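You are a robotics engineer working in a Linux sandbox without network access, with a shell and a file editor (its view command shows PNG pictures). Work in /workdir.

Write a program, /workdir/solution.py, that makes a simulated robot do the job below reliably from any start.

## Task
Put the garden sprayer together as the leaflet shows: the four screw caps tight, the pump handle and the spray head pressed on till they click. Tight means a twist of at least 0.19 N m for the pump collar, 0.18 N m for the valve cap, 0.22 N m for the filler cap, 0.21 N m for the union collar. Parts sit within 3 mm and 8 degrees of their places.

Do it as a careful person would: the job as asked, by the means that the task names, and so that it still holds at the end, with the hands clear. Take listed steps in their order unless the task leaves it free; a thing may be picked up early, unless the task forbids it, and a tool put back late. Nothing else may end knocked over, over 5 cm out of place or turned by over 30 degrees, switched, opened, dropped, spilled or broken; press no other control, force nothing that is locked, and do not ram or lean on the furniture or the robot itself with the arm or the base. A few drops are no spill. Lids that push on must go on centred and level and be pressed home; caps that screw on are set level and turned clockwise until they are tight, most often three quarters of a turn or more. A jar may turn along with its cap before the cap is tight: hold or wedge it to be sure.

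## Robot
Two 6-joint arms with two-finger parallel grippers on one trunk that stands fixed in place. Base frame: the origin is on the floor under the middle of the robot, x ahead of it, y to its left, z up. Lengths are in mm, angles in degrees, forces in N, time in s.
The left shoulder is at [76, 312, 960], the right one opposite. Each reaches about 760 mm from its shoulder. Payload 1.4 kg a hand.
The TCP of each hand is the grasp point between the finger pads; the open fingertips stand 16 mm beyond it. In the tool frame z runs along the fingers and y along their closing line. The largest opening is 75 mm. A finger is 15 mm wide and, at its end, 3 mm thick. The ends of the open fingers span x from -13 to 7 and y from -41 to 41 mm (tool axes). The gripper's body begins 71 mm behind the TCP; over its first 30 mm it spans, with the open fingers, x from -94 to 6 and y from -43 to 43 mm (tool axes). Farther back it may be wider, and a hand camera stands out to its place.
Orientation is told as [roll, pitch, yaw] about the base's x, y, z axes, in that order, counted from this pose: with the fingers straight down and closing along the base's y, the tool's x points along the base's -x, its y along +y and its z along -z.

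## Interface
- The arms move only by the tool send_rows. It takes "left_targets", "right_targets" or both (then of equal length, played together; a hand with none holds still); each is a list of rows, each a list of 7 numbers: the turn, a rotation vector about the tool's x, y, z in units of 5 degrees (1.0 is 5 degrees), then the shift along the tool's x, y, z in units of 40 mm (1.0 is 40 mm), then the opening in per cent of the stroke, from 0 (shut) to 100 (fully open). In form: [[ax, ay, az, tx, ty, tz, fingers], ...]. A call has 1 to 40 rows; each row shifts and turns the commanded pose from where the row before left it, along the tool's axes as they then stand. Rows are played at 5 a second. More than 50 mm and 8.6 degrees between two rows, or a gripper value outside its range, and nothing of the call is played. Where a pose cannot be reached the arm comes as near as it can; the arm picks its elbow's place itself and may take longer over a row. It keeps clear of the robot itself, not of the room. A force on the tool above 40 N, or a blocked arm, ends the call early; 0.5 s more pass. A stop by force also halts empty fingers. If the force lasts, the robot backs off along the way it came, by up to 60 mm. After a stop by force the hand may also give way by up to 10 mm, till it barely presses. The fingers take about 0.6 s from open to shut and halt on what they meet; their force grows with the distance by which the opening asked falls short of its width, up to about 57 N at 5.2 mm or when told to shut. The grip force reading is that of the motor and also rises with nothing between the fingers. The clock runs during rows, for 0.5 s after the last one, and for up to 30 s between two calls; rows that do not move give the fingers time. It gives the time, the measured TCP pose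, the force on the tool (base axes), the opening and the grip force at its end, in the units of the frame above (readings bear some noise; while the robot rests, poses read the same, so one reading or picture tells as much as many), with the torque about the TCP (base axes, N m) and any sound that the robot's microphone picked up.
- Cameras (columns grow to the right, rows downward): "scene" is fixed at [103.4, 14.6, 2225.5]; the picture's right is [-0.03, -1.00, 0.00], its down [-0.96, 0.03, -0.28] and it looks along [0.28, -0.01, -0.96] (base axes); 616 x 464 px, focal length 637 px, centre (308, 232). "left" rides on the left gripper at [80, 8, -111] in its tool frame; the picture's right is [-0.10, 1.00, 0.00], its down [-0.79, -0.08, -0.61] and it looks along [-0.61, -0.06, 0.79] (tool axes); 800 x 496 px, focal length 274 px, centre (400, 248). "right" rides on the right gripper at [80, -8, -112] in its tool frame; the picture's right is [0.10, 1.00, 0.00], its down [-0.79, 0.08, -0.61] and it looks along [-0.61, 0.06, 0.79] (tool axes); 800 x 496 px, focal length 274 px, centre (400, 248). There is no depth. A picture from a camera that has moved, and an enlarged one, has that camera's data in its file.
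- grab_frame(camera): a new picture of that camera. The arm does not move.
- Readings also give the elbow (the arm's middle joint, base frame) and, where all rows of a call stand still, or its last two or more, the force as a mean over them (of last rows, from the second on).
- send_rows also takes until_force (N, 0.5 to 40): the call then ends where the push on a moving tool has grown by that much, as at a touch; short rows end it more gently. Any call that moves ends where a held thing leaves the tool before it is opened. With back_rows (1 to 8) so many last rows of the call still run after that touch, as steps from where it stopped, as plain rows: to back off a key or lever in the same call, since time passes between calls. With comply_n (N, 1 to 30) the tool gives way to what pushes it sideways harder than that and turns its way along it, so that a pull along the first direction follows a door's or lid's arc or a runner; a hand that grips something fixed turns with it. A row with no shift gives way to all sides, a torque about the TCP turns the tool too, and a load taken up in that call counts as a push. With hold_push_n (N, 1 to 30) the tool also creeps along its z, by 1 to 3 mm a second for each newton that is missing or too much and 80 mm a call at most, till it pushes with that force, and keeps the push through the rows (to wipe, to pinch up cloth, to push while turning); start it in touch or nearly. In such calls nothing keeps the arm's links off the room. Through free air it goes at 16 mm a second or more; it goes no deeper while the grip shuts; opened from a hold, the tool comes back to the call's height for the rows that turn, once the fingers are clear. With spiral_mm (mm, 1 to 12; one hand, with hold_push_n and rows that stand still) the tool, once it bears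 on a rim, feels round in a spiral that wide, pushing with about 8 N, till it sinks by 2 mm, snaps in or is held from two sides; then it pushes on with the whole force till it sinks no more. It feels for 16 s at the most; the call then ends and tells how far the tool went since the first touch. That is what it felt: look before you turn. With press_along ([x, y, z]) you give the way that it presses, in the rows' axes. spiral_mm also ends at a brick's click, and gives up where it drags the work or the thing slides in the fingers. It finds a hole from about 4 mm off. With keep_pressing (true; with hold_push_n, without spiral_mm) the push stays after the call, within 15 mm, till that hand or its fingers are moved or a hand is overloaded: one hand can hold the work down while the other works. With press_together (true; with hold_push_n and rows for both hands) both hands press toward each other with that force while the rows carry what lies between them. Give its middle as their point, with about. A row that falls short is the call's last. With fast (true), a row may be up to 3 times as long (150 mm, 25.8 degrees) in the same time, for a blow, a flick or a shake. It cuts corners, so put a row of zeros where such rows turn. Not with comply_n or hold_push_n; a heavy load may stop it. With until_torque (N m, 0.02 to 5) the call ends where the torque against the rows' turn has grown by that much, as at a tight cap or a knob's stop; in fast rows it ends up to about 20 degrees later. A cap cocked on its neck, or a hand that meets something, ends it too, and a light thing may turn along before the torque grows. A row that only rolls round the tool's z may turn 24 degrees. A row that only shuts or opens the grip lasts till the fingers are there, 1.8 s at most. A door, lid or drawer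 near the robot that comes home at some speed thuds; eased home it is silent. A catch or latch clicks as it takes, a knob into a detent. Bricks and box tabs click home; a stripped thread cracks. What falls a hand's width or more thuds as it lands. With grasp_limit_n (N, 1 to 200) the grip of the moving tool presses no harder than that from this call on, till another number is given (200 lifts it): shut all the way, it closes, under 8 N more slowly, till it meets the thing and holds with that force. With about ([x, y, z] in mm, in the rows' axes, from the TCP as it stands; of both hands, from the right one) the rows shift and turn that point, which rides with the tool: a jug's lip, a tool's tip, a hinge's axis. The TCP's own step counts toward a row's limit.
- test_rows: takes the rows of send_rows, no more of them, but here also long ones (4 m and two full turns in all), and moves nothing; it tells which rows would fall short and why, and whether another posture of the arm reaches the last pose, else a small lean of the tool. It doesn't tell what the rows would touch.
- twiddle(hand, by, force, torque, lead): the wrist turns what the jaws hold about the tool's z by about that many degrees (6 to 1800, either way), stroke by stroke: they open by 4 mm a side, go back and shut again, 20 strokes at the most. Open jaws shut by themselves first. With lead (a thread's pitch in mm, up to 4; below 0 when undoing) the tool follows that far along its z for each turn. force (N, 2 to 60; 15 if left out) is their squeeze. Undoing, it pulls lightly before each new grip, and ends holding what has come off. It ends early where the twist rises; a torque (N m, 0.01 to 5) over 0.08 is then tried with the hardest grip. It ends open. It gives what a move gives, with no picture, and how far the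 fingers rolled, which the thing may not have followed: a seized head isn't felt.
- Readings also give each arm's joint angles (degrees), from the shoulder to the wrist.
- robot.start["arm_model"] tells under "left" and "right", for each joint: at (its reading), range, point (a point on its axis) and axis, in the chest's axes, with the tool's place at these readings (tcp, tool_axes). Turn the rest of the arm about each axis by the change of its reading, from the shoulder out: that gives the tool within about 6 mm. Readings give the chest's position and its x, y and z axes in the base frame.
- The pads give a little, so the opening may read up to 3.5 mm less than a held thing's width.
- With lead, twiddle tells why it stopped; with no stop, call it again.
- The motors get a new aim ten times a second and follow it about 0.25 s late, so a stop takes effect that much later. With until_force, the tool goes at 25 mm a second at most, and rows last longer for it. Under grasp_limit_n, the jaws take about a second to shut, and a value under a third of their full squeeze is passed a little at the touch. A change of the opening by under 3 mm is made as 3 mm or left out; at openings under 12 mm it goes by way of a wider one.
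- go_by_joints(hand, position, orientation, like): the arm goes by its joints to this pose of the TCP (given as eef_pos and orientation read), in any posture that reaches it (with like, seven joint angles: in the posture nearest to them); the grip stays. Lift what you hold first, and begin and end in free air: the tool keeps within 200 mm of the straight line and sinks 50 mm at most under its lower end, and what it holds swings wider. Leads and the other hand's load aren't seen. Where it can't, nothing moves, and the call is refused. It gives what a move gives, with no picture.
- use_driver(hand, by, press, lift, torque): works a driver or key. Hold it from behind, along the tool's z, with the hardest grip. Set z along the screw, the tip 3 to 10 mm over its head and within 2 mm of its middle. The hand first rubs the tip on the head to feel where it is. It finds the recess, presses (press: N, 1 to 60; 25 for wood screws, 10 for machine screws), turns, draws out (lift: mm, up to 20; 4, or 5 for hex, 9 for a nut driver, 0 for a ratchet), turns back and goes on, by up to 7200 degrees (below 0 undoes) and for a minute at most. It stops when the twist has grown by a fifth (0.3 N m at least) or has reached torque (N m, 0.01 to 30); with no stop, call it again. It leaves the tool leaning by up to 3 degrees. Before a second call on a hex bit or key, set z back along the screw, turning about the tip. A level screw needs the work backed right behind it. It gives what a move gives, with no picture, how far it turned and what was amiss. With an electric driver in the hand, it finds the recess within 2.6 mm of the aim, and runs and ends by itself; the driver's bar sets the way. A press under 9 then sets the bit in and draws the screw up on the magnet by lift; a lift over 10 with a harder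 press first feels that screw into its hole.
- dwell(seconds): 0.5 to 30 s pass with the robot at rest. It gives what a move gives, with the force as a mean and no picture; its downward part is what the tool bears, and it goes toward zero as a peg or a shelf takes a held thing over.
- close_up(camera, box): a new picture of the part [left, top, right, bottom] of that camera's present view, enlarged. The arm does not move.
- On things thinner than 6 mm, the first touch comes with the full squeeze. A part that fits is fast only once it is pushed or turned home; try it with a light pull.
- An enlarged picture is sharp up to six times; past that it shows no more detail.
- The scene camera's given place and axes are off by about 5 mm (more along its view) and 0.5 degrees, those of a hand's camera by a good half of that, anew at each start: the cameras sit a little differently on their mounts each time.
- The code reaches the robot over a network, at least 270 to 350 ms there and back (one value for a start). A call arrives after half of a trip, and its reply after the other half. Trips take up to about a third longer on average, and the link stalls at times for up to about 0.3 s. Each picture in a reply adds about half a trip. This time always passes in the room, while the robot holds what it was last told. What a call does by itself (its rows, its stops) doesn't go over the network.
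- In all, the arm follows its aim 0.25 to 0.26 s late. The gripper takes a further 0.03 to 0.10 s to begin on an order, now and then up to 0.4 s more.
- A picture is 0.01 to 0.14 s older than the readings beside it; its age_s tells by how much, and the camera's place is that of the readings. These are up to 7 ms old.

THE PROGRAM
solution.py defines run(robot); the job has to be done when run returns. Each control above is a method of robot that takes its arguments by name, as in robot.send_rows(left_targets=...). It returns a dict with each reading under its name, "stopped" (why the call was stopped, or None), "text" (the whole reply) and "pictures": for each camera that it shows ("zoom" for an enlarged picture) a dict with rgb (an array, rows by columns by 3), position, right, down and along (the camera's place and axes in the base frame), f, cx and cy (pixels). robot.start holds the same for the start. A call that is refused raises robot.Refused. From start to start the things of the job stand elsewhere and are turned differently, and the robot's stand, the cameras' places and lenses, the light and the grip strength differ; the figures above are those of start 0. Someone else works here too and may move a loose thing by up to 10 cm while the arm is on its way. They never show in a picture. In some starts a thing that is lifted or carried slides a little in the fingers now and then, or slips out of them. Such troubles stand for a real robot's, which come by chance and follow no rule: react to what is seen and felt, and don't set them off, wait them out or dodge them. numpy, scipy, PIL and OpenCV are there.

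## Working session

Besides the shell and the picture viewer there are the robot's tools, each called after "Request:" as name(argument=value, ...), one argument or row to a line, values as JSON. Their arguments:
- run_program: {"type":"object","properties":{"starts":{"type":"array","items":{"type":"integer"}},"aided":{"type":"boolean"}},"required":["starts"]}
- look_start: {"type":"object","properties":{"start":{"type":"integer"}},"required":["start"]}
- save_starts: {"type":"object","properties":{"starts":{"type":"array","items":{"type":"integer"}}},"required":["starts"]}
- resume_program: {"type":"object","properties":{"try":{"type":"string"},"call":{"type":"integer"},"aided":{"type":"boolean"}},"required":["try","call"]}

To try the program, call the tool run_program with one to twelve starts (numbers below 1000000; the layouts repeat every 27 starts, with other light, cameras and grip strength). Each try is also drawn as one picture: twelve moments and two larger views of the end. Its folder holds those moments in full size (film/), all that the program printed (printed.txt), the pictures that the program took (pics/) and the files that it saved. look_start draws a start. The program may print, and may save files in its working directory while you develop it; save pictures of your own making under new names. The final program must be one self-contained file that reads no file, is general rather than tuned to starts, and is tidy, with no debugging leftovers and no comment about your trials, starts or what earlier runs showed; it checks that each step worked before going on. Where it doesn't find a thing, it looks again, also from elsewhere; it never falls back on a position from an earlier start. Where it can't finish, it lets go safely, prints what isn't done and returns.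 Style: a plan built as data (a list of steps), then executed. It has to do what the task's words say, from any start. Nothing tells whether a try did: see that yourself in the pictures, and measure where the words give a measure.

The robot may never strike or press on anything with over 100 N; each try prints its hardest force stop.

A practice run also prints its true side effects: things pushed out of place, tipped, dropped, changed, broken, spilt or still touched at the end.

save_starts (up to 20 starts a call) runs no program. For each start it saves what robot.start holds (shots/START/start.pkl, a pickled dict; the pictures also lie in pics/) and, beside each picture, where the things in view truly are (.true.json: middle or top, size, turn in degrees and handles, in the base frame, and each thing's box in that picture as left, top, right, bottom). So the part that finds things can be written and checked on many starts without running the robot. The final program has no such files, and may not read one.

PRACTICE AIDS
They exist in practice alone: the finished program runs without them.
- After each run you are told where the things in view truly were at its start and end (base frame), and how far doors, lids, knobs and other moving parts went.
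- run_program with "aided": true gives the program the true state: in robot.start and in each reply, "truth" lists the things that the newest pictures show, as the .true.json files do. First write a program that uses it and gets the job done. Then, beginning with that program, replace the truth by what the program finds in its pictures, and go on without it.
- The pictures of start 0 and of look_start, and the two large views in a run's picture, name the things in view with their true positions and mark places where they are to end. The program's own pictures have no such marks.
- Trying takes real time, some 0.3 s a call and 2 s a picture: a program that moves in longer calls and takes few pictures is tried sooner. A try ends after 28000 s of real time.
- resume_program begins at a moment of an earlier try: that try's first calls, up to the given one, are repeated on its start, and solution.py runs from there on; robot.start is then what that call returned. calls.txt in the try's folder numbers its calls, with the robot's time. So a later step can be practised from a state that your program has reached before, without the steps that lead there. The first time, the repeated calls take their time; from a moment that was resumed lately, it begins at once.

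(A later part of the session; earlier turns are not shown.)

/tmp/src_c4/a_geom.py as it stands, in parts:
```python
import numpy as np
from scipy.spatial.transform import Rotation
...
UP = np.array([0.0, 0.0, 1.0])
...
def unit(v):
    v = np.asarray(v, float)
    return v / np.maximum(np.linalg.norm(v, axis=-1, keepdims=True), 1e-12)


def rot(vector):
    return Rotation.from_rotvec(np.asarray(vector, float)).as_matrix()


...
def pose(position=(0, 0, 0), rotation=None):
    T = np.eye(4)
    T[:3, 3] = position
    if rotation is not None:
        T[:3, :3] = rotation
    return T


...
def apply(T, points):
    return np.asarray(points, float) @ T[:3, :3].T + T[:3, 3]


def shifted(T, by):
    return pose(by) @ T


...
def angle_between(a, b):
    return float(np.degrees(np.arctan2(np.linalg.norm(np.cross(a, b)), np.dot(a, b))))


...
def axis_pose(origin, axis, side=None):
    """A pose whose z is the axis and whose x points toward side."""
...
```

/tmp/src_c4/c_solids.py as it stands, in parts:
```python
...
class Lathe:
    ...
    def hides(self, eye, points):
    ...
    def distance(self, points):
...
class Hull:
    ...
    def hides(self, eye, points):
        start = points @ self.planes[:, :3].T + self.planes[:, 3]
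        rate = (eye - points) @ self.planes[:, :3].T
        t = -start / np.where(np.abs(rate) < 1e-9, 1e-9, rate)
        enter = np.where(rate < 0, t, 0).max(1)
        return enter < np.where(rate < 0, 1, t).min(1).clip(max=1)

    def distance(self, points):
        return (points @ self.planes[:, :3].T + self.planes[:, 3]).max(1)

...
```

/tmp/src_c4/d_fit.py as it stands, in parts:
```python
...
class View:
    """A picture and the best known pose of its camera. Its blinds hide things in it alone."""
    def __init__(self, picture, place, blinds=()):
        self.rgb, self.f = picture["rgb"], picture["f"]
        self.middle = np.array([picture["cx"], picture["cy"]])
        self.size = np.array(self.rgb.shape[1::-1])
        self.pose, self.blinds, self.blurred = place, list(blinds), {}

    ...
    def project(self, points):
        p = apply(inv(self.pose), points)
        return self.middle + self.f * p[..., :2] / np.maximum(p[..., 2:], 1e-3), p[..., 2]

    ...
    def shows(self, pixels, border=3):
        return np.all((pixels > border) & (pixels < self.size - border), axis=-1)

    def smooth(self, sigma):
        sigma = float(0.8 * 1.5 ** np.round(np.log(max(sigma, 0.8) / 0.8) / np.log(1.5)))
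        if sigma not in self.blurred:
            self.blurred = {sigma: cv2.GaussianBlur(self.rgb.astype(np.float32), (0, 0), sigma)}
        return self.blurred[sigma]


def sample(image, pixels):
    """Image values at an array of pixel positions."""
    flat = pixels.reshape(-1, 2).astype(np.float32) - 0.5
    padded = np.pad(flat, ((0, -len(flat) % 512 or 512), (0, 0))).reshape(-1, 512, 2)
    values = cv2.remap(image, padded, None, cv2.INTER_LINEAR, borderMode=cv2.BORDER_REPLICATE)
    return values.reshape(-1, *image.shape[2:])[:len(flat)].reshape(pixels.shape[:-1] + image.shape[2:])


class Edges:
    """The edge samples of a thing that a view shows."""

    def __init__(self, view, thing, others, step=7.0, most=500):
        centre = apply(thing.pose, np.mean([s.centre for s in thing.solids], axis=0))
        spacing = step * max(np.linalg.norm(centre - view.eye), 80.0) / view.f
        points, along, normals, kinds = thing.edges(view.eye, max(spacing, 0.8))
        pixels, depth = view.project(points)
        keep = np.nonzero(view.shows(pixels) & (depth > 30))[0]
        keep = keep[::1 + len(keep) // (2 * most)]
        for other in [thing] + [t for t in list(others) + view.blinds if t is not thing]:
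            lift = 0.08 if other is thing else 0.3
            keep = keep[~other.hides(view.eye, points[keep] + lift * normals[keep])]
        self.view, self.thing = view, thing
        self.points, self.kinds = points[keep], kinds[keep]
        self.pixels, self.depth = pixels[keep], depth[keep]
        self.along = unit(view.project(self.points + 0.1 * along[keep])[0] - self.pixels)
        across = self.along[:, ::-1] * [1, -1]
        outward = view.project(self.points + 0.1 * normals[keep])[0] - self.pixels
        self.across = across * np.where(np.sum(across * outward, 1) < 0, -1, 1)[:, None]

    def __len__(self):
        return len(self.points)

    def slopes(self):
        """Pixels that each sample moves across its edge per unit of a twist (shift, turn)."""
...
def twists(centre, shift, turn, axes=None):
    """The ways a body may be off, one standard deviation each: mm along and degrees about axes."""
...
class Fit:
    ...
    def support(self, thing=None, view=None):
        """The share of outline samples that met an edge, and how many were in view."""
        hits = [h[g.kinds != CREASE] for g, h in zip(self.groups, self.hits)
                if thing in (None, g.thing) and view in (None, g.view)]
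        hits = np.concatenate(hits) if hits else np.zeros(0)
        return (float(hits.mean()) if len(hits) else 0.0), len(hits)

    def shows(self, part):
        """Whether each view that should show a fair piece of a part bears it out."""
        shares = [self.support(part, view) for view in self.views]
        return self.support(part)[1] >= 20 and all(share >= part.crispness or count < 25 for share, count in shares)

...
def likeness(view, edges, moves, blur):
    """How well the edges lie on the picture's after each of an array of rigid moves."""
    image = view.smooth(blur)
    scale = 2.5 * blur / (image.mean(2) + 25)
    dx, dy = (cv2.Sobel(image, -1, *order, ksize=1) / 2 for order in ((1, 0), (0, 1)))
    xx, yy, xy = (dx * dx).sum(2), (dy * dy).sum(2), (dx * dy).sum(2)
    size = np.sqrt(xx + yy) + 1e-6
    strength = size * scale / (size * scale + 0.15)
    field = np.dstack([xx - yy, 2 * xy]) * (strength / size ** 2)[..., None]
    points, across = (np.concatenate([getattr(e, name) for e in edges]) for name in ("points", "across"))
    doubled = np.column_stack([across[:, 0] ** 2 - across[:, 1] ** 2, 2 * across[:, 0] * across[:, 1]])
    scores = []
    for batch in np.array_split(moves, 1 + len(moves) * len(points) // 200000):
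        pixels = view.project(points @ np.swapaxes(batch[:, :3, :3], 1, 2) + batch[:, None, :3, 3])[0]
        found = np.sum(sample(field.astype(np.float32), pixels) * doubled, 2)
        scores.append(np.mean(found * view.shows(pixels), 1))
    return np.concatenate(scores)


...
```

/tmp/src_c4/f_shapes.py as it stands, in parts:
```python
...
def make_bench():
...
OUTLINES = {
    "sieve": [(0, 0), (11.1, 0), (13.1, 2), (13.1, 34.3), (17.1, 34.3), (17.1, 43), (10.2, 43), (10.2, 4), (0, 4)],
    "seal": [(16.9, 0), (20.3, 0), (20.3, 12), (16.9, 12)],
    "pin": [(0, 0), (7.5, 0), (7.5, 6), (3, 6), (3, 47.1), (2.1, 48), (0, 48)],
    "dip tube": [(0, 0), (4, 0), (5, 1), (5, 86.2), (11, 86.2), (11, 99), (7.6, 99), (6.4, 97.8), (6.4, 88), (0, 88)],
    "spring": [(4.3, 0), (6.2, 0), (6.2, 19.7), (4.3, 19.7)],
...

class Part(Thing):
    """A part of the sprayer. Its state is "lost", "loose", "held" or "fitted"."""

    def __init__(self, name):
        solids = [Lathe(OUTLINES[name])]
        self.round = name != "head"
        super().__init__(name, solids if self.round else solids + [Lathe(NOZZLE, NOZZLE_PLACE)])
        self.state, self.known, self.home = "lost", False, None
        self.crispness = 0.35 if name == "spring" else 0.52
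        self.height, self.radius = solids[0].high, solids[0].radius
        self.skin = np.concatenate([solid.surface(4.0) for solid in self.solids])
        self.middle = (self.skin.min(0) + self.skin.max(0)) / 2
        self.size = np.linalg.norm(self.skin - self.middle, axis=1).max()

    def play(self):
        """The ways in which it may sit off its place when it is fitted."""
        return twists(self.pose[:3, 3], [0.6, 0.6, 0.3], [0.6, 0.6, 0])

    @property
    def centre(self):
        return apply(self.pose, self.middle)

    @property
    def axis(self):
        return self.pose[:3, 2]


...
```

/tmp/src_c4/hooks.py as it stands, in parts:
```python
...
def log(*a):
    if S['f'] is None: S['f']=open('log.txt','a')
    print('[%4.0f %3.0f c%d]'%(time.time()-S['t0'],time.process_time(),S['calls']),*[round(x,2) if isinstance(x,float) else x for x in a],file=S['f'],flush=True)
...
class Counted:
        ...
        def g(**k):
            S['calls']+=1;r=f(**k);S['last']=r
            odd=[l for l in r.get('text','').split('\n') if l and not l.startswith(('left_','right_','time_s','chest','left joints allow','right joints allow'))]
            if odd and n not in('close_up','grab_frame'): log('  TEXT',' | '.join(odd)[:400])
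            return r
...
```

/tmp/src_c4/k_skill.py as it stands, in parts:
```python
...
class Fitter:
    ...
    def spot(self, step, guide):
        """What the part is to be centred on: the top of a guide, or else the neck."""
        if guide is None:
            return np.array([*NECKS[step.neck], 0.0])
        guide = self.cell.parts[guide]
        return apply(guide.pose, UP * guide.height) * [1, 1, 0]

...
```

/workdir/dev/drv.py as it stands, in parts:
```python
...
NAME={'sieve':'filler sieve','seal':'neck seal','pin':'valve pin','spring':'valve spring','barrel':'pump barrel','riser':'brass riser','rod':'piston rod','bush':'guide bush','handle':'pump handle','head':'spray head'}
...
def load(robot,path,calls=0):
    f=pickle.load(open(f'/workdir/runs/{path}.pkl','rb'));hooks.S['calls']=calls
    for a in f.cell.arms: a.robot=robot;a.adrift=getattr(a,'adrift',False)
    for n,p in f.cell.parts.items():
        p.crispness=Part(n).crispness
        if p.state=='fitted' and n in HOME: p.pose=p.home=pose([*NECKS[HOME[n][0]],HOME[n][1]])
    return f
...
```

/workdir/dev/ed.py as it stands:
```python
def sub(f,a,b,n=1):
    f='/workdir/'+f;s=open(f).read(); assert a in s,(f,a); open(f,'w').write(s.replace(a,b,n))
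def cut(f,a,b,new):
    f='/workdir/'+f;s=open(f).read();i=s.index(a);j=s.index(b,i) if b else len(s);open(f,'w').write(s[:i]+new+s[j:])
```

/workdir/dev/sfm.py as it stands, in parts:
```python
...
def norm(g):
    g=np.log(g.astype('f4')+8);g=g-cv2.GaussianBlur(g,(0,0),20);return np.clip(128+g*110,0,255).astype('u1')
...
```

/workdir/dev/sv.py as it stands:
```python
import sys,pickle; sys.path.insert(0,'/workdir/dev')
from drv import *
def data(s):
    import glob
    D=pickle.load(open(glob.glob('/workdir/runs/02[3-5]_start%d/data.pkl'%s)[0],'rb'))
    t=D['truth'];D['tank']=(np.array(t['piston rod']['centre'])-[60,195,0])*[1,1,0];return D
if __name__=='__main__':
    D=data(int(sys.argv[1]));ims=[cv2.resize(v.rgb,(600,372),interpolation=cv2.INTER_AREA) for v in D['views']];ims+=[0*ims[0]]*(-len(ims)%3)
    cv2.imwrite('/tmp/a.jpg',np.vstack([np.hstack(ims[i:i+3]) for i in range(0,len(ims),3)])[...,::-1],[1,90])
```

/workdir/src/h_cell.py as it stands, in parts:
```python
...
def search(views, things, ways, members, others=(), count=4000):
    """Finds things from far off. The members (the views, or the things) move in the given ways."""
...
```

View /tmp/a.png

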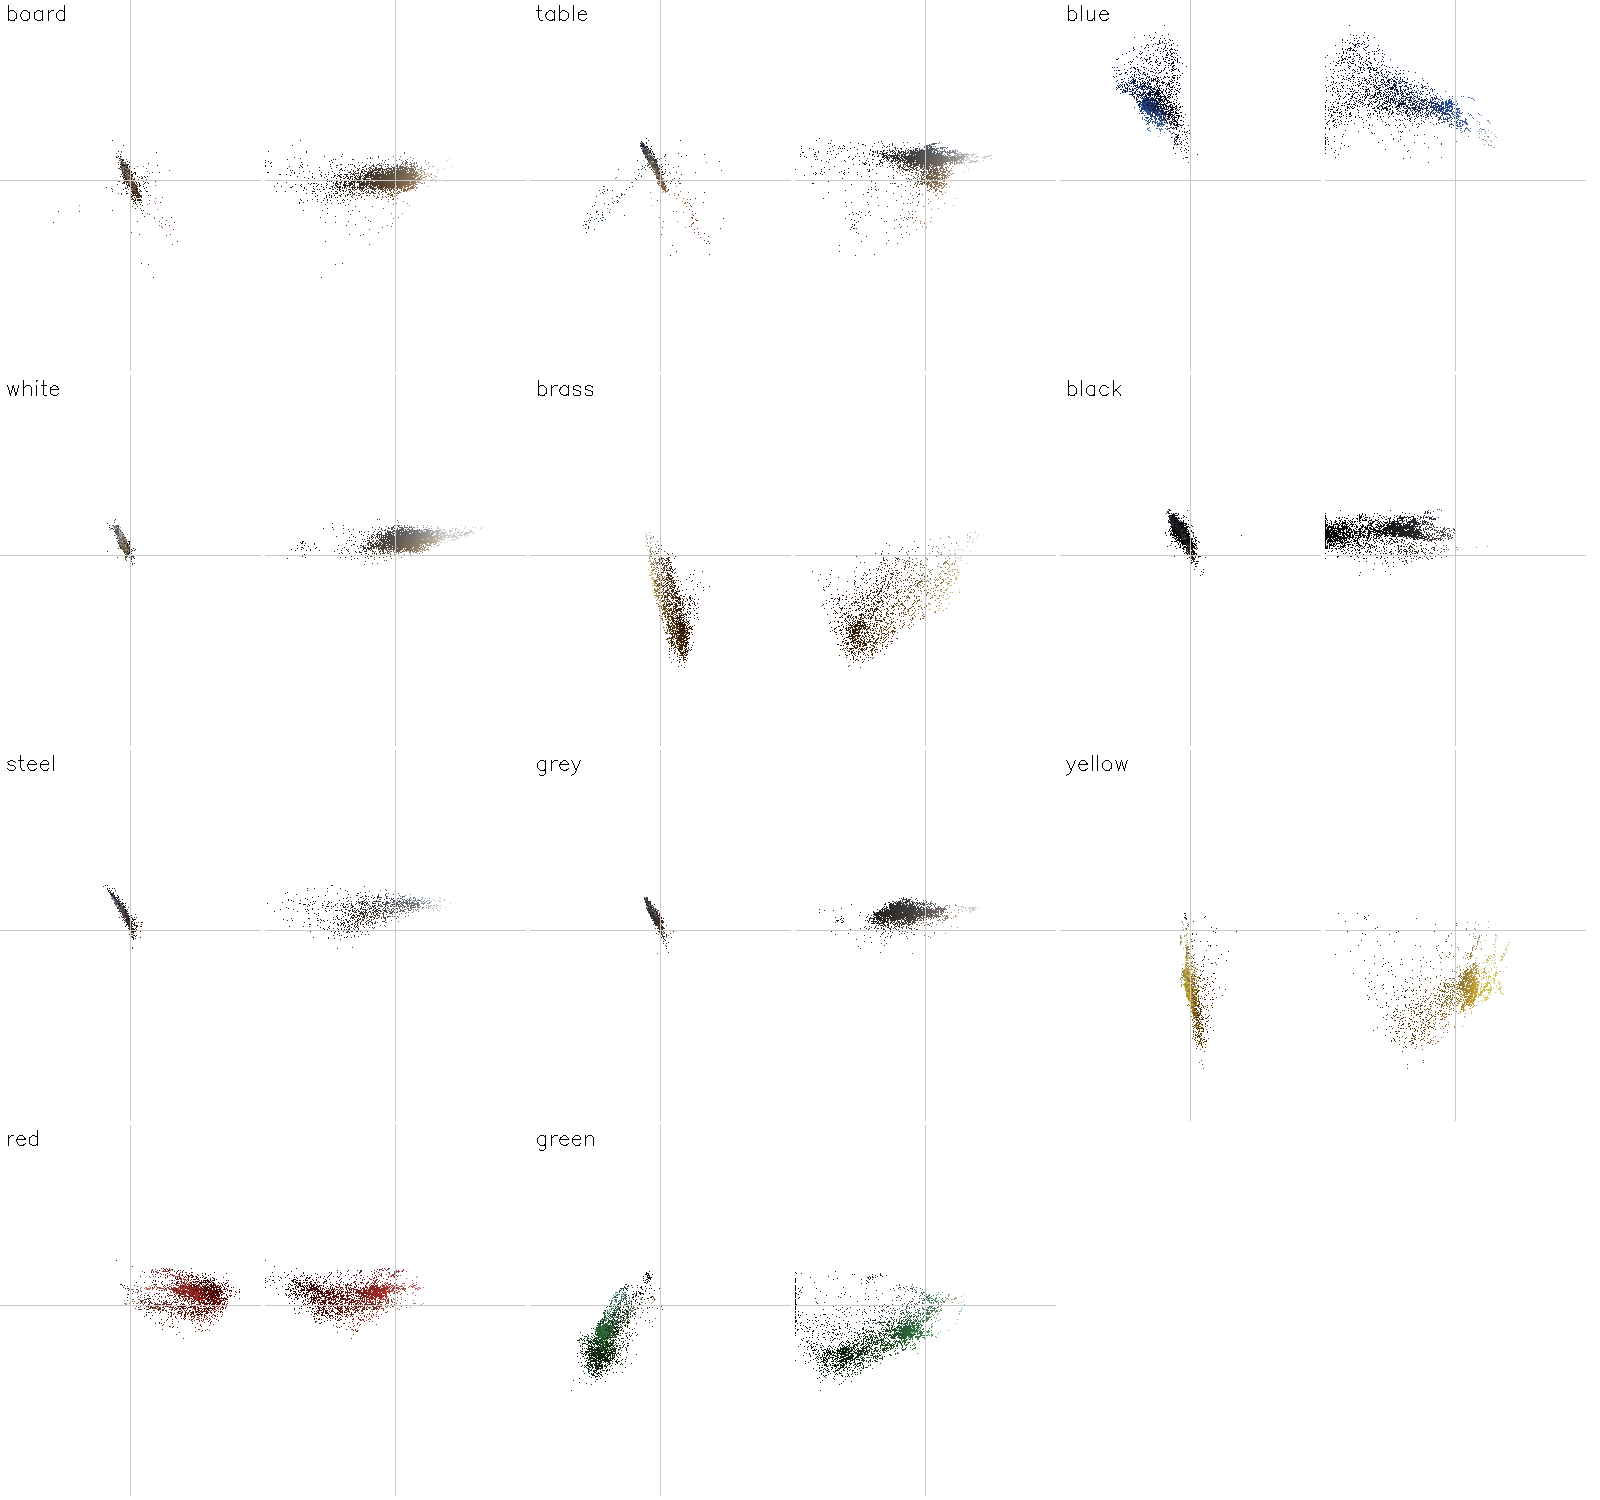

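```bash
cd /workdir/dev; python - <<'E'
from ed import *
cut('src/d_fit.py','    def smooth(self, sigma):','def sample(','''    def smooth(self, sigma):
        sigma = float(0.8 * 1.5 ** np.round(np.log(max(sigma, 0.8) / 0.8) / np.log(1.5)))
        if sigma not in self.blurred:
            self.blurred = {sigma: cv2.GaussianBlur(self.rgb.astype(np.float32), (0, 0), sigma)}
        return self.blurred[sigma]

    def grain(self, blur):
        """The strength of the edges at each pixel, as a vector at twice their normal's angle."""
        if blur not in self.grains:
            image = self.smooth(blur)
            scale = 2.5 * blur / (image.mean(2) + 25)
            dx, dy = (cv2.Sobel(image, -1, *order, ksize=1) / 2 for order in ((1, 0), (0, 1)))
            xx, yy, xy = (dx * dx).sum(2), (dy * dy).sum(2), (dx * dy).sum(2)
            size = np.sqrt(xx + yy) + 1e-6
            strength = size * scale / (size * scale + 0.15)
            self.grains = {blur: np.dstack([xx - yy, 2 * xy]) * (strength / size ** 2)[..., None]}
        return self.grains[blur].astype(np.float32, copy=False)

    def forget(self):
        self.blurred, self.grains = {}, {}

    def cut(self, point, radius):
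        """The piece of this view round a point, with two pixels a mm at the most."""
        middle, depth = self.project(point)
        low = np.clip(middle - radius * self.f / depth, 0, self.size - 8).astype(int)
        high = np.clip(middle + radius * self.f / depth, low + 8, self.size).astype(int)
        scale = min(1.0, 2 * depth / self.f)
        rgb = cv2.resize(self.rgb[low[1]:high[1], low[0]:high[0]], None, fx=scale, fy=scale,
                         interpolation=cv2.INTER_AREA)
        cx, cy = (self.middle - low) * scale
        return View(dict(rgb=rgb, f=self.f * scale, cx=cx, cy=cy), self.pose, self.blinds)

    def sees(self, points, things):
        """Which of the points are in the picture and not hidden."""
        pixels, depth = self.project(points)
        seen = self.shows(pixels) & (depth > 30)
        for thing in self.blinds + list(things):
            seen[seen] = ~thing.hides(self.eye, points[seen])
        return seen


''')
sub('src/d_fit.py','self.pose, self.blinds, self.blurred = place, list(blinds), {}','self.pose, self.blinds = place, list(blinds)\n        self.forget()')
cut('src/d_fit.py','    image = view.smooth(blur)\n    scale = 2.5','    points, across = (np.concatenate([getattr','')
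sub('src/d_fit.py','sample(field.astype(np.float32), pixels)','sample(view.grain(blur), pixels)')
sub('src/f_shapes.py','''class Part(Thing):''','''COLOURS = {"sieve": "blue", "seal": "black", "pin": "red", "dip tube": "white", "spring": "steel",
           "barrel": "white", "riser": "brass", "rod": "steel", "bush": "yellow", "filler cap": "black",
           "valve cap": "red", "union collar": "green", "pump collar": "green", "handle": "black",
           "head": "orange"}


def resting_turns(points, symmetric):
    """The turns with which a body of such points lies still on a level top."""
    count = 181 if symmetric else 3000
    polar = np.linspace(0, np.pi, count) if symmetric else np.arccos(np.linspace(1, -1, count))
    bearing = np.arange(count) * (0 if symmetric else 2.39996)
    downs = np.column_stack([np.sin(polar) * np.cos(bearing), np.sin(polar) * np.sin(bearing), -np.cos(polar)])
    heights = ((points - points.mean(0)) @ downs.T).max(0)
    lowest = [down for down, height in zip(downs, heights) if height <= heights[downs @ down > 0.99].min()]
    return [axis_pose([0, 0, 0], -down)[:3, :3].T for down in lowest]


class Part(Thing):''')
sub('src/f_shapes.py','''        self.size = np.linalg.norm(self.skin - self.middle, axis=1).max()
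''','''        self.size = np.linalg.norm(self.skin - self.middle, axis=1).max()
        self.rests = resting_turns(self.skin, self.round)

    def laid(self, turn, spot):
        """The pose with this turn in which it lies on a level top, with its middle over a spot."""
        place = pose(spot - turn @ self.middle, turn)
        return shifted(place, UP * (spot[2] - apply(place, self.skin)[:, 2].min()))
''')
E
python - <<'E'
from drv import *
import time
for n in OUTLINES:
    t=time.time();p=Part(n);print(n,len(p.skin),[(int(round(angle_between(R[:,2],UP))),round(float(apply(p.laid(R,np.zeros(3)),p.middle)[2]),1))+((R[2].round(2),) if n=='head' else ()) for R in p.rests],round(time.time()-t,2))
import glob,json
for s in range(27):
    T=json.load(open(f'/workdir/shots/{s}/pics/000_scene.true.json'))['things']
    print(s,[(t['name'][-6:],t['tilt'],t['foot_top_z']) for t in T if t['name'] in [NAME.get(n,n) for n in OUTLINES] and t['tilt']>2])
E
```

```text
sieve 588 [(0, 21.5), (83, 15.4), (180, 21.5)] 0.0
seal 228 [(0, 6.0), (90, 20.2), (180, 6.0)] 0.0
pin 201 [(0, 24.0), (96, 5.4), (180, 24.0)] 0.0
dip tube 461 [(86, 8.3), (180, 49.5)] 0.0
spring 90 [(0, 9.8), (90, 6.0), (180, 9.8)] 0.0
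barrel 1357 [(0, 46.4), (85, 19.9), (180, 46.4)] 0.01
riser 338 [(0, 31.1), (96, 8.7), (180, 31.1)] 0.0
rod 584 [(0, 70.0), (93, 9.2)] 0.01
bush 329 [(0, 8.5), (90, 18.8), (180, 8.5)] 0.0
filler cap 609 [(0, 12.1), (90, 21.9), (180, 12.1)] 0.0
valve cap 416 [(0, 13.1), (90, 15.9), (180, 13.1)] 0.0
union collar 507 [(0, 16.2), (90, 16.4), (180, 16.2)] 0.0
pump collar 1295 [(0, 21.5), (90, 28.8), (180, 21.5)] 0.0
handle 484 [(0, 15.1), (62, 17.6), (180, 15.1)] 0.0
head 675 [(24, 14.4, array([-0.4 , -0.1 ,  0.91])), (34, 14.7, array([-0.39,  0.4 ,  0.83])), (35, 14.7, array([-0.39, -0.42,  0.82])), (90, 11.5, array([-0.06, -1.  , -0.  ])), (94, 12.1, array([-0.08,  0.99, -0.07])), (151, 19.7, array([-0.14,  0.47, -0.87])), (174, 19.5, array([-0.1 , -0.05, -0.99]))] 0.03
0 [('handle', 62, [734.0, 801.0]), ('y head', 90, [747.0, 790.0])]
1 [('y head', 90, [757.0, 789.0])]
2 [('y head', 90, [757.0, 789.0])]
3 [('y head', 88, [756.0, 789.0])]
4 [('k seal', 34, [748.0, 783.0]), ('y head', 89, [747.0, 792.0])]
5 [('barrel', 86, [734.0, 805.0]), (' riser', 96, [743.0, 774.0]), ('y head', 90, [757.0, 789.0])]
6 [('y head', 90, [757.0, 789.0])]
7 [('y head', 90, [747.0, 794.0])]
8 [('y head', 90, [757.0, 789.0])]
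9 [('y head', 90, [757.0, 789.0])]
10 [('k seal', 33, [748.0, 783.0]), ('collar', 20, [748.0, 812.0]), ('y head', 67, [747.0, 791.0])]
11 [('y head', 90, [757.0, 789.0])]
12 [('y head', 90, [757.0, 789.0])]
13 [('y head', 90, [757.0, 789.0])]
14 [('y head', 90, [757.0, 789.0])]
15 [('y head', 90, [757.0, 789.0])]
16 [('y head', 90, [757.0, 789.0])]
17 [('barrel', 85, [734.0, 806.0]), ('collar', 21, [746.0, 814.0]), ('y head', 90, [757.0, 789.0])]
18 [('spring', 33, [749.0, 774.0]), ('collar', 20, [746.0, 814.0]), ('y head', 90, [744.0, 791.0])]
19 [('handle', 180, [750.0, 780.0]), ('y head', 90, [757.0, 789.0])]
20 [('k seal', 31, [745.0, 785.0]), ('y head', 90, [757.0, 789.0])]
21 [('barrel', 85, [739.0, 800.0]), ('y head', 90, [748.0, 785.0])]
22 [('y head', 90, [757.0, 789.0])]
23 [(' riser', 96, [743.0, 774.0]), ('y head', 120, [740.0, 794.0])]
24 [('ve pin', 96, [744.0, 767.0]), ('y head', 90, [748.0, 786.0])]
25 [('y head', 90, [756.0, 789.0])]
26 [('ve cap', 90, [746.0, 785.0]), ('y head', 90, [757.0, 789.0])]
```

```bash
cd /workdir; cat > src/i_find.py <<'E'
from h_cell import *
from scipy import ndimage

# --------------------------------------------------------------------------------------
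# Finding the loose parts
# --------------------------------------------------------------------------------------

# Middle and spread of each colour, as the logarithms of red to green, blue to green and
# brightness, counted from those of the board.
TINTS = {
    "blue": ((-0.63, 1.0, -0.8), (0.35, 0.4, 9)), "green": ((-0.98, -0.4, -0.8), (0.35, 0.4, 9)),
    "red": ((1.2, 0.13, -0.7), (0.45, 0.2, 9)), "orange": ((0.65, -0.4, 0), (0.28, 0.25, 9)),
    "yellow": ((0.03, -0.8, 0), (0.15, 0.32, 0.7)), "brass": ((0.2, -0.75, -0.6), (0.22, 0.33, 1.0)),
    "black": ((-0.16, 0.28, -1.8), (0.2, 0.18, 0.75)), "white": ((-0.15, 0.2, 0.4), (0.12, 0.14, 0.5)),
    "steel": ((-0.16, 0.25, -0.3), (0.15, 0.15, 1.1)),
}


def shades(view, points):
    logs = np.log(sample(view.smooth(0.8), view.project(points)[0]) + 8)
    return np.stack([logs[..., 0] - logs[..., 1], logs[..., 2] - logs[..., 1], logs.mean(-1)], -1)


def tinted(shade, colour):
    middle, spread = TINTS[colour]
    return np.minimum(1.5 * np.exp(-0.5 * np.sum(((shade - middle) / spread) ** 2, -1)), 1)


class Ground:
    """The bench's top as a grid of cells."""

    PITCH = 3.0

    def __init__(self, bench):
        xs, ys = np.arange(-243, 240, self.PITCH), np.arange(-480, 481, self.PITCH)
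        self.shape = len(xs), len(ys)
        self.points = np.stack(np.meshgrid(xs, ys, [TABLE], indexing="ij"), -1).reshape(-1, 3)
        for level in (BOARD, 771.0, 779.5, 785.0, TANK_TOP - 0.5):
            below = self.points * [1, 1, 0] + UP * (level - 0.5)
            self.points[np.any([thing.distance(below, 1.0) < 0 for thing in bench], axis=0), 2] = level
        above = self.points + 4 * UP
        self.open = np.all([thing.distance(above, 3.0) > 2 for thing in bench], axis=0)

    def blur(self, values, sigma):
        grid = np.asarray(values, np.float32).reshape(*self.shape, -1)
        return cv2.GaussianBlur(grid, (0, 0), sigma / self.PITCH).reshape(np.shape(values))

    def near(self, spot, radius):
        return np.linalg.norm(self.points[:, :2] - spot[:2], axis=1) < radius

    def under(self, part, margin):
        """The cells on which a part lies."""
        cells = self.near(part.centre, part.size + margin)
        cells[cells] = cdist(self.points[cells, :2], apply(part.pose, part.skin)[:, :2]).min(1) < margin
        return cells


class Survey:
    """What some views show of the ground, and the parts that lie on it."""

    def __init__(self, ground, things):
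        self.ground, self.things, self.views, self.boards = ground, things, [], []
        self.cover = np.zeros(len(ground.points))
        self.tints = {colour: np.zeros(len(ground.points)) for colour in TINTS}

    def add(self, view):
        ground = self.ground
        points = ground.points + 4 * UP
        seen = ground.open & view.sees(points, self.things)
        shade = shades(view, points)
        board = seen & (ground.points[:, 2] == BOARD)
        if board.sum() > 300:
            self.boards.append(np.median(shade[board], 0))
        elif self.boards:
            self.boards.append(self.boards[-1])
        else:
            return
        shade -= self.boards[-1]
        odd = np.zeros(len(points))
        for level in np.unique(ground.points[seen, 2]):
            cells = seen & (ground.points[:, 2] == level)
            usual = np.median(shade[cells], 0)
            for sigma in (60, 25):
                alike = cells * np.exp(-0.5 * np.sum(((shade - usual) / (0.12, 0.12, 0.35)) ** 2, 1))
                usual = ground.blur(shade * alike[:, None], sigma) / (ground.blur(alike, sigma)[:, None] + 1e-6)
            odd += cells * (1 - np.exp(-0.5 * np.sum(((shade - usual) / (0.12, 0.12, 0.35)) ** 2, 1)))
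        sight = view.eye - points
        weight = seen * np.minimum(view.f / np.linalg.norm(sight, axis=1) / 1.3, 1) * np.minimum(unit(sight)[:, 2] / 0.6, 1)
        self.cover += weight
        for colour, total in self.tints.items():
            total += weight * odd * tinted(shade, colour)
        view.forget()
        self.views.append(view)

    def spots(self, part, taken, count):
        """The places that look most like the part's colour and size."""
        sigma = max(5.0, part.size / 3.5)
        signs = self.tints[COLOURS[part.name]] / (self.cover + 0.3) * ~taken
        left, spots = self.ground.blur(signs, sigma) * self.ground.open, []
        least = max(0.3 * left.max(), 0.03)
        while len(spots) < count and left.max() > least:
            spot = self.ground.points[np.argmax(left)].copy()
            for _ in range(3):
                cells = self.ground.near(spot, part.size + 5)
                spot[:2] = np.average(self.ground.points[cells, :2], 0, signs[cells] ** 2 + 1e-9)
            left[self.ground.near(self.ground.points[np.argmax(left)], 1.2 * part.size + 8)] = 0
            spots.append(spot)
        return spots

    def views_of(self, part, spot):
        """The sharpest views of a spot, cut to it, each with its board's shade."""
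        around = spot + np.array([[0, 0, 10], [8, 0, 8], [-8, 0, 8], [0, 8, 8], [0, -8, 8], [0, 0, 20]])
        worth = [view.sees(around, self.things).mean() * view.f / np.linalg.norm(view.eye - spot) for view in self.views]
        best = [i for i in np.argsort(worth)[::-1][:4] if worth[i] > 0.5]
        return [(self.views[i].cut(spot + UP * part.size / 2, 1.7 * part.size + 25), self.boards[i]) for i in best]

    def guesses(self, part, spot, views):
        """The likeliest pose for each way in which the part can rest near a spot."""
        span = np.arange(-4, 5) * max(2.0, part.size / 14)
        shifts = np.array([pose([x, y, 0]) for x in span for y in span])
        found = []
        for rest in part.rests:
            count = 1 if part.round and abs(rest[2, 2]) > 0.99 else int(np.clip(part.size, 18, 40))
            best = -1.0, None
            for yaw in np.arange(count) * 2 * np.pi / count:
                part.pose = part.laid(rot(yaw * UP) @ rest, spot)
                edges = [Edges(view, part, (), most=40) for view in views]
                scores = sum(likeness(e.view, [e], shifts, 3.5) for e in edges if len(e)) + np.zeros(len(shifts))
                best = max(best, (scores.max(), shifts[np.argmax(scores)] @ part.pose), key=lambda b: b[0])
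            found.append(best)
        return [place for _, place in sorted(found, key=lambda f: -f[0])[:3]]

    def judge(self, part, place, views, uneven):
        """Fits a part from a pose near its own. Tells the evidence for it, and the share borne out."""
        part.pose, pictures = place, [view for view, _ in views]
        if uneven:
            search(pictures, [part], twists(part.centre, [4, 4, 5], [14, 14, 6]), [part], count=2500)
        Fit(pictures, [part], [([part], twists(part.centre, [3, 3, 1.5], 3))], (4, 2), self.things, 5)
        cameras = [([view], twists(view.eye, 0.4, 0.05)) for view in pictures]
        poses = [view.pose for view in pictures]
        fit = Fit(pictures, [part], [([part], twists(part.centre, 1.5, 2))] + cameras, (1.5,), self.things, 5)
        colours = []
        for (view, board), before in zip(views, poses):
            skin = apply(part.pose, part.skin)
            skin = skin[view.sees(skin, self.things)]
            colours += list(tinted(shades(view, skin) - board, COLOURS[part.name])) if len(skin) else []
            view.pose = before
        colour = np.mean(colours) if colours else 0.0
        evidence = sum(np.sum((hits - 0.45) * g.depth / g.view.f) for g, hits in zip(fit.groups, fit.hits))
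        return Finding(part, part.pose, evidence * colour, fit.support()[0], colour, len(views))

    def findings(self, part, taken, count):
        findings = []
        for spot in self.spots(part, taken, count):
            views = self.views_of(part, spot)
            if not views:
                continue
            uneven = np.ptp(self.ground.points[self.ground.near(spot, part.size + 4), 2]) > 1
            for place in self.guesses(part, spot, [view for view, _ in views[:3]]):
                findings += [self.judge(part, place, views, rough) for rough in {False, uneven}]
        return findings


Finding = namedtuple("Finding", "part pose evidence support colour views")
E
sed -i 's/^import numpy as np$/from collections import namedtuple\n\nimport numpy as np/' src/a_geom.py
cat > dev/f1.py <<'E'
from sv import *
from i_find import *
import time
def tp(D,n):
    t=D['truth'][NAME.get(n,n)];return np.array(t['centre'])-D['tank'],t['tilt']
def go(s,names,verbose=True):
    D=data(s);bench=make_bench();G=Ground(bench);sv=Survey(G,bench);t0=time.time()
    for v in D['views']: v.forget();sv.add(v)
    print(s,'add',round(time.time()-t0,1))
    for n in names:
        p=Part(n);t0=time.time();c,tilt=tp(D,n)
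        taken=np.zeros(len(G.points),bool)
        F=sorted(sv.findings(p,taken,3),key=lambda f:-f.evidence);row=[]
        for f in F[:3]:
            p.pose=f.pose;row.append('%.0f s%.2f c%.2f v%d d%.0f t%.0f'%(f.evidence,f.support,f.colour,f.views,np.linalg.norm(p.centre-c),angle_between(p.axis,UP)))
        print(' %-12s t%3d'%(n,tilt),'%4.1fs'%(time.time()-t0),len(F),' | '.join(row))
    return sv
if __name__=='__main__':
    for s in sys.argv[1].split(','): go(int(s),sys.argv[2].split(',') if len(sys.argv)>2 else list(OUTLINES))
E
cd dev; export OMP_NUM_THREADS=1; python f1.py 64 > /tmp/o1 & python f1.py 59; wait; cat /tmp/o1
```

```text
59 add 1.9
 sieve        t  0  2.6s 18 56 s0.95 c0.85 v3 d1 t0 | 56 s0.95 c0.85 v3 d1 t0 | 56 s0.95 c0.84 v3 d1 t0
 seal         t  0  1.2s 15 19 s0.91 c0.79 v2 d1 t1 | 17 s0.90 c0.79 v2 d1 t179 | 13 s0.87 c0.79 v2 d1 t0
 pin          t  0  2.8s 18 64 s0.93 c0.67 v4 d0 t0 | 64 s0.93 c0.67 v4 d0 t0 | 3 s0.25 c0.92 v4 d86 t104
 dip tube     t  0  1.2s 6 -29 s0.29 c0.51 v4 d229 t87 | -40 s0.10 c0.47 v4 d220 t178 | -45 s0.29 c0.87 v4 d565 t82
 spring       t  0  0.8s 12 -3 s0.08 c0.95 v1 d128 t89 | -4 s0.00 c1.00 v1 d127 t90 | -9 s0.17 c1.00 v1 d125 t13
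 barrel       t 86  1.6s 9 35 s0.77 c0.86 v4 d8 t89 | -30 s0.49 c0.85 v4 d23 t89 | -34 s0.22 c0.46 v4 d762 t8
 riser        t 96  1.3s 9 -6 s0.19 c0.13 v3 d233 t177 | -8 s0.32 c0.29 v3 d228 t98 | -9 s0.23 c0.14 v4 d24 t5
 rod          t  0  2.4s 12 -3 s0.46 c0.90 v1 d224 t24 | -6 s0.41 c0.89 v1 d226 t94 | -7 s0.33 c0.77 v1 d223 t87
 bush         t  0  1.0s 9 81 s0.94 c0.83 v4 d0 t0 | 80 s0.93 c0.83 v4 d0 t0 | 3 s0.36 c0.75 v4 d1 t179
 filler cap   t  0  1.5s 15 47 s0.96 c0.58 v4 d1 t0 | 12 s0.78 c0.63 v4 d2 t179 | 11 s0.69 c0.73 v2 d523 t2
 valve cap    t  0  2.1s 15 65 s0.87 c0.83 v4 d0 t1 | 64 s0.87 c0.83 v4 d0 t1 | 15 s0.70 c0.82 v4 d1 t179
 union collar t  0  1.1s 9 85 s0.87 c0.81 v4 d1 t0 | 36 s0.79 c0.81 v4 d0 t180 | 2 s0.52 c0.74 v4 d1 t95
 pump collar  t  0  1.5s 9 109 s0.87 c0.87 v4 d1 t1 | 98 s0.88 c0.88 v4 d1 t0 | 37 s0.71 c0.87 v4 d1 t180
 handle       t  0  1.8s 15 34 s0.95 c0.84 v2 d1 t1 | 34 s0.94 c0.84 v2 d1 t1 | 8 s0.62 c0.57 v4 d523 t1
 head         t 90  5.4s 9 -6 s0.32 c0.22 v4 d534 t144 | -10 s0.22 c0.20 v4 d548 t50 | -10 s0.16 c0.21 v4 d547 t52
64 add 1.8
 sieve        t  0  2.3s 15 103 s0.95 c0.84 v4 d1 t0 | 103 s0.95 c0.83 v4 d1 t0 | 103 s0.94 c0.84 v4 d1 t0
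 seal         t 33  1.1s 12 -6 s0.40 c0.62 v3 d4 t142 | -7 s0.40 c0.61 v3 d4 t37 | -11 s0.38 c0.70 v3 d5 t97
 pin          t  0  2.0s 15 61 s0.94 c0.77 v4 d1 t0 | 61 s0.94 c0.77 v4 d1 t0 | -0 s0.45 c0.03 v4 d93 t167
 dip tube     t  0  2.0s 10 -21 s0.04 c0.27 v3 d259 t84 | -26 s0.34 c0.95 v4 d520 t178 | -28 s0.33 c0.46 v3 d241 t175
 spring       t  0  0.7s 9 -5 s0.30 c0.72 v3 d517 t88 | -9 s0.30 c0.66 v4 d113 t8 | -13 s0.28 c0.71 v4 d111 t170
 barrel       t  0  2.9s 15 144 s0.96 c0.90 v4 d1 t0 | 20 s0.55 c0.88 v4 d2 t178 | -2 s0.50 c0.86 v4 d6 t12
 riser        t  0  2.5s 15 67 s0.93 c0.70 v3 d0 t0 | 67 s0.92 c0.70 v3 d0 t0 | 3 s0.54 c0.61 v3 d1 t179
 rod          t  0  2.8s 12 -12 s0.18 c0.31 v3 d502 t62 | -14 s0.26 c0.38 v4 d262 t100 | -16 s0.29 c0.38 v4 d261 t99
 bush         t  0  0.7s 9 82 s0.99 c0.89 v4 d1 t0 | 10 s0.37 c0.83 v4 d0 t179 | -2 s0.33 c0.18 v1 d580 t90
 filler cap   t  0  1.3s 12 36 s1.00 c0.61 v3 d0 t0 | 16 s0.64 c0.57 v4 d538 t1 | 16 s0.65 c0.75 v3 d358 t29
 valve cap    t  0  2.1s 15 67 s0.91 c0.86 v4 d2 t2 | 17 s0.81 c0.84 v4 d2 t175 | -2 s0.56 c0.37 v4 d143 t11
 union collar t  0  1.6s 12 82 s0.92 c0.82 v4 d1 t1 | 82 s0.91 c0.82 v4 d1 t1 | 27 s0.76 c0.83 v4 d1 t178
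 pump collar  t 20  2.8s 15 87 s0.87 c0.85 v4 d2 t20 | 19 s0.53 c0.84 v4 d9 t162 | 13 s0.63 c0.86 v4 d5 t15
 handle       t  0  1.4s 12 42 s0.79 c0.65 v4 d1 t0 | 5 s0.64 c0.63 v3 d537 t1 | 4 s0.50 c0.73 v3 d203 t29
 head         t 67  6.0s 12 -7 s0.33 c0.58 v4 d27 t50 | -7 s0.36 c0.36 v4 d575 t144 | -12 s0.24 c0.19 v4 d585 t167
```

```bash
cd /workdir/dev; cat > f2.py <<'E'
from f1 import *
rows=[]
for s in map(int,sys.argv[1].split(',')):
    D=data(s);bench=make_bench();G=Ground(bench);sv=Survey(G,bench)
    for v in D['views']: v.forget();sv.add(v)
    c,_=tp(D,'head');c[2]+=0
    print(s,[ (shades(v,c[None])[0]-b).round(2).tolist() for v,b in zip(sv.views,sv.boards) if v.sees(c[None],bench)[0]])
    ims=[np.clip(sv.cover/5,0,1)]+[sv.tints[k]/(sv.cover+.3) for k in sys.argv[2].split(',')]
    out=[]
    for im in ims:
        im=cv2.resize(cv2.cvtColor((255*im.reshape(G.shape)[::-1,::-1]**.7).astype('u1'),cv2.COLOR_GRAY2BGR),None,fx=2,fy=2,interpolation=0)
        for n in OUTLINES:
            c,_=tp(D,n);p=(int(im.shape[1]-(c[1]+480)/1.5),int(im.shape[0]-(c[0]+243)/1.5));cv2.putText(im,n[:3],(p[0]+8,p[1]-8),0,.35,(0,200,255))
        out.append(im)
    rows.append(np.hstack(out))
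cv2.imwrite('/tmp/a.png',np.vstack(rows))
E
python f2.py 59,64,71,77 steel,brass
```

```text
59 [[0.4000000059604645, -0.10999999940395355, 0.3400000035762787], [0.3400000035762787, -0.07999999821186066, -0.09000000357627869], [-0.029999999329447746, 0.05999999865889549, -2.130000114440918], [0.7200000286102295, -0.07000000029802322, -1.649999976158142]]
64 [[0.44999998807907104, -0.10999999940395355, 0.029999999329447746], [0.3499999940395355, 0.03999999910593033, 0.2199999988079071], [0.27000001072883606, -0.18000000715255737, -0.949999988079071], [0.029999999329447746, 0.09000000357627869, -1.3600000143051147]]
71 [[0.36000001430511475, -0.05999999865889549, -0.8399999737739563], [-0.009999999776482582, 0.07000000029802322, -0.3700000047683716]]
77 [[1.159999966621399, -0.6399999856948853, -1.4600000381469727], [0.7200000286102295, -0.4699999988079071, -0.30000001192092896], [0.7300000190734863, -0.6399999856948853, -0.5199999809265137], [-0.10999999940395355, 0.33000001311302185, -0.23000000417232513], [-0.23000000417232513, 0.36000001430511475, -0.5]]
```

View /tmp/a.png

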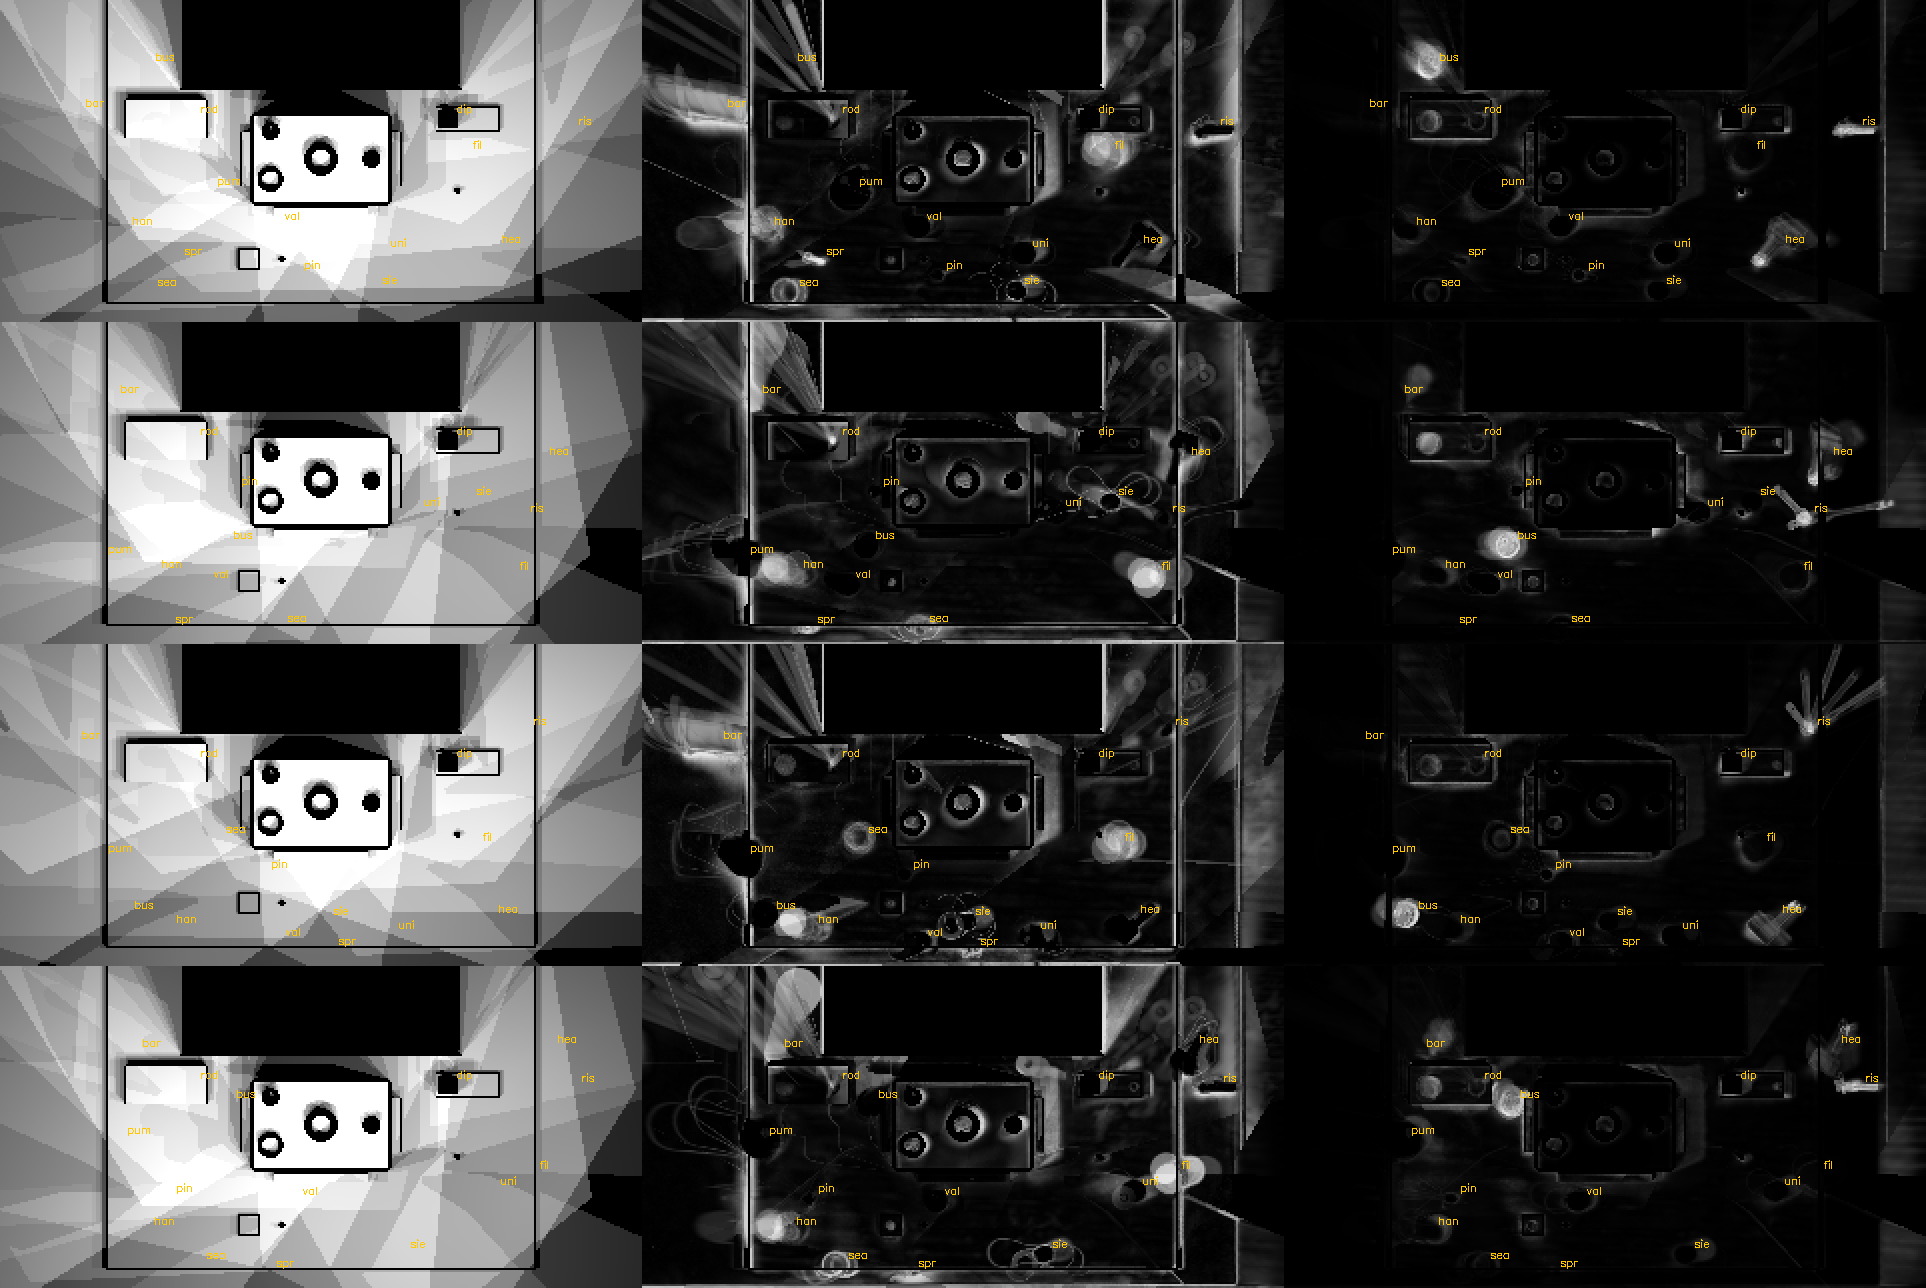

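```bash
cd /workdir/dev; cat > f3.py <<'E'
from f1 import *
ST=[54,58,59,64,71,72,73,75,76,77,78,80];rows=[]
for n,R in (('spring',22),('head',50)):
  ims=[]
  for s in ST:
    D=data(s);bench=make_bench();c,_=tp(D,n)
    vs=sorted([v for v in D['views'] if v.sees(c[None]+[0,0,4],bench)[0]],key=lambda v:-v.f/np.linalg.norm(v.eye-c))[:3 if n=='spring' else 1]
    for v in vs:
        v.forget();im=cv2.resize(v.cut(c,R).rgb,(150,150));cv2.putText(im,str(s),(2,12),0,.4,(255,255,0));ims.append(im)
  ims+=[0*ims[0]]*(-len(ims)%12);rows+=[np.hstack(ims[i:i+12]) for i in range(0,len(ims),12)]
cv2.imwrite('/tmp/a.png',np.vstack(rows)[...,::-1])
E
python f3.py
```

```text
(no output)
```

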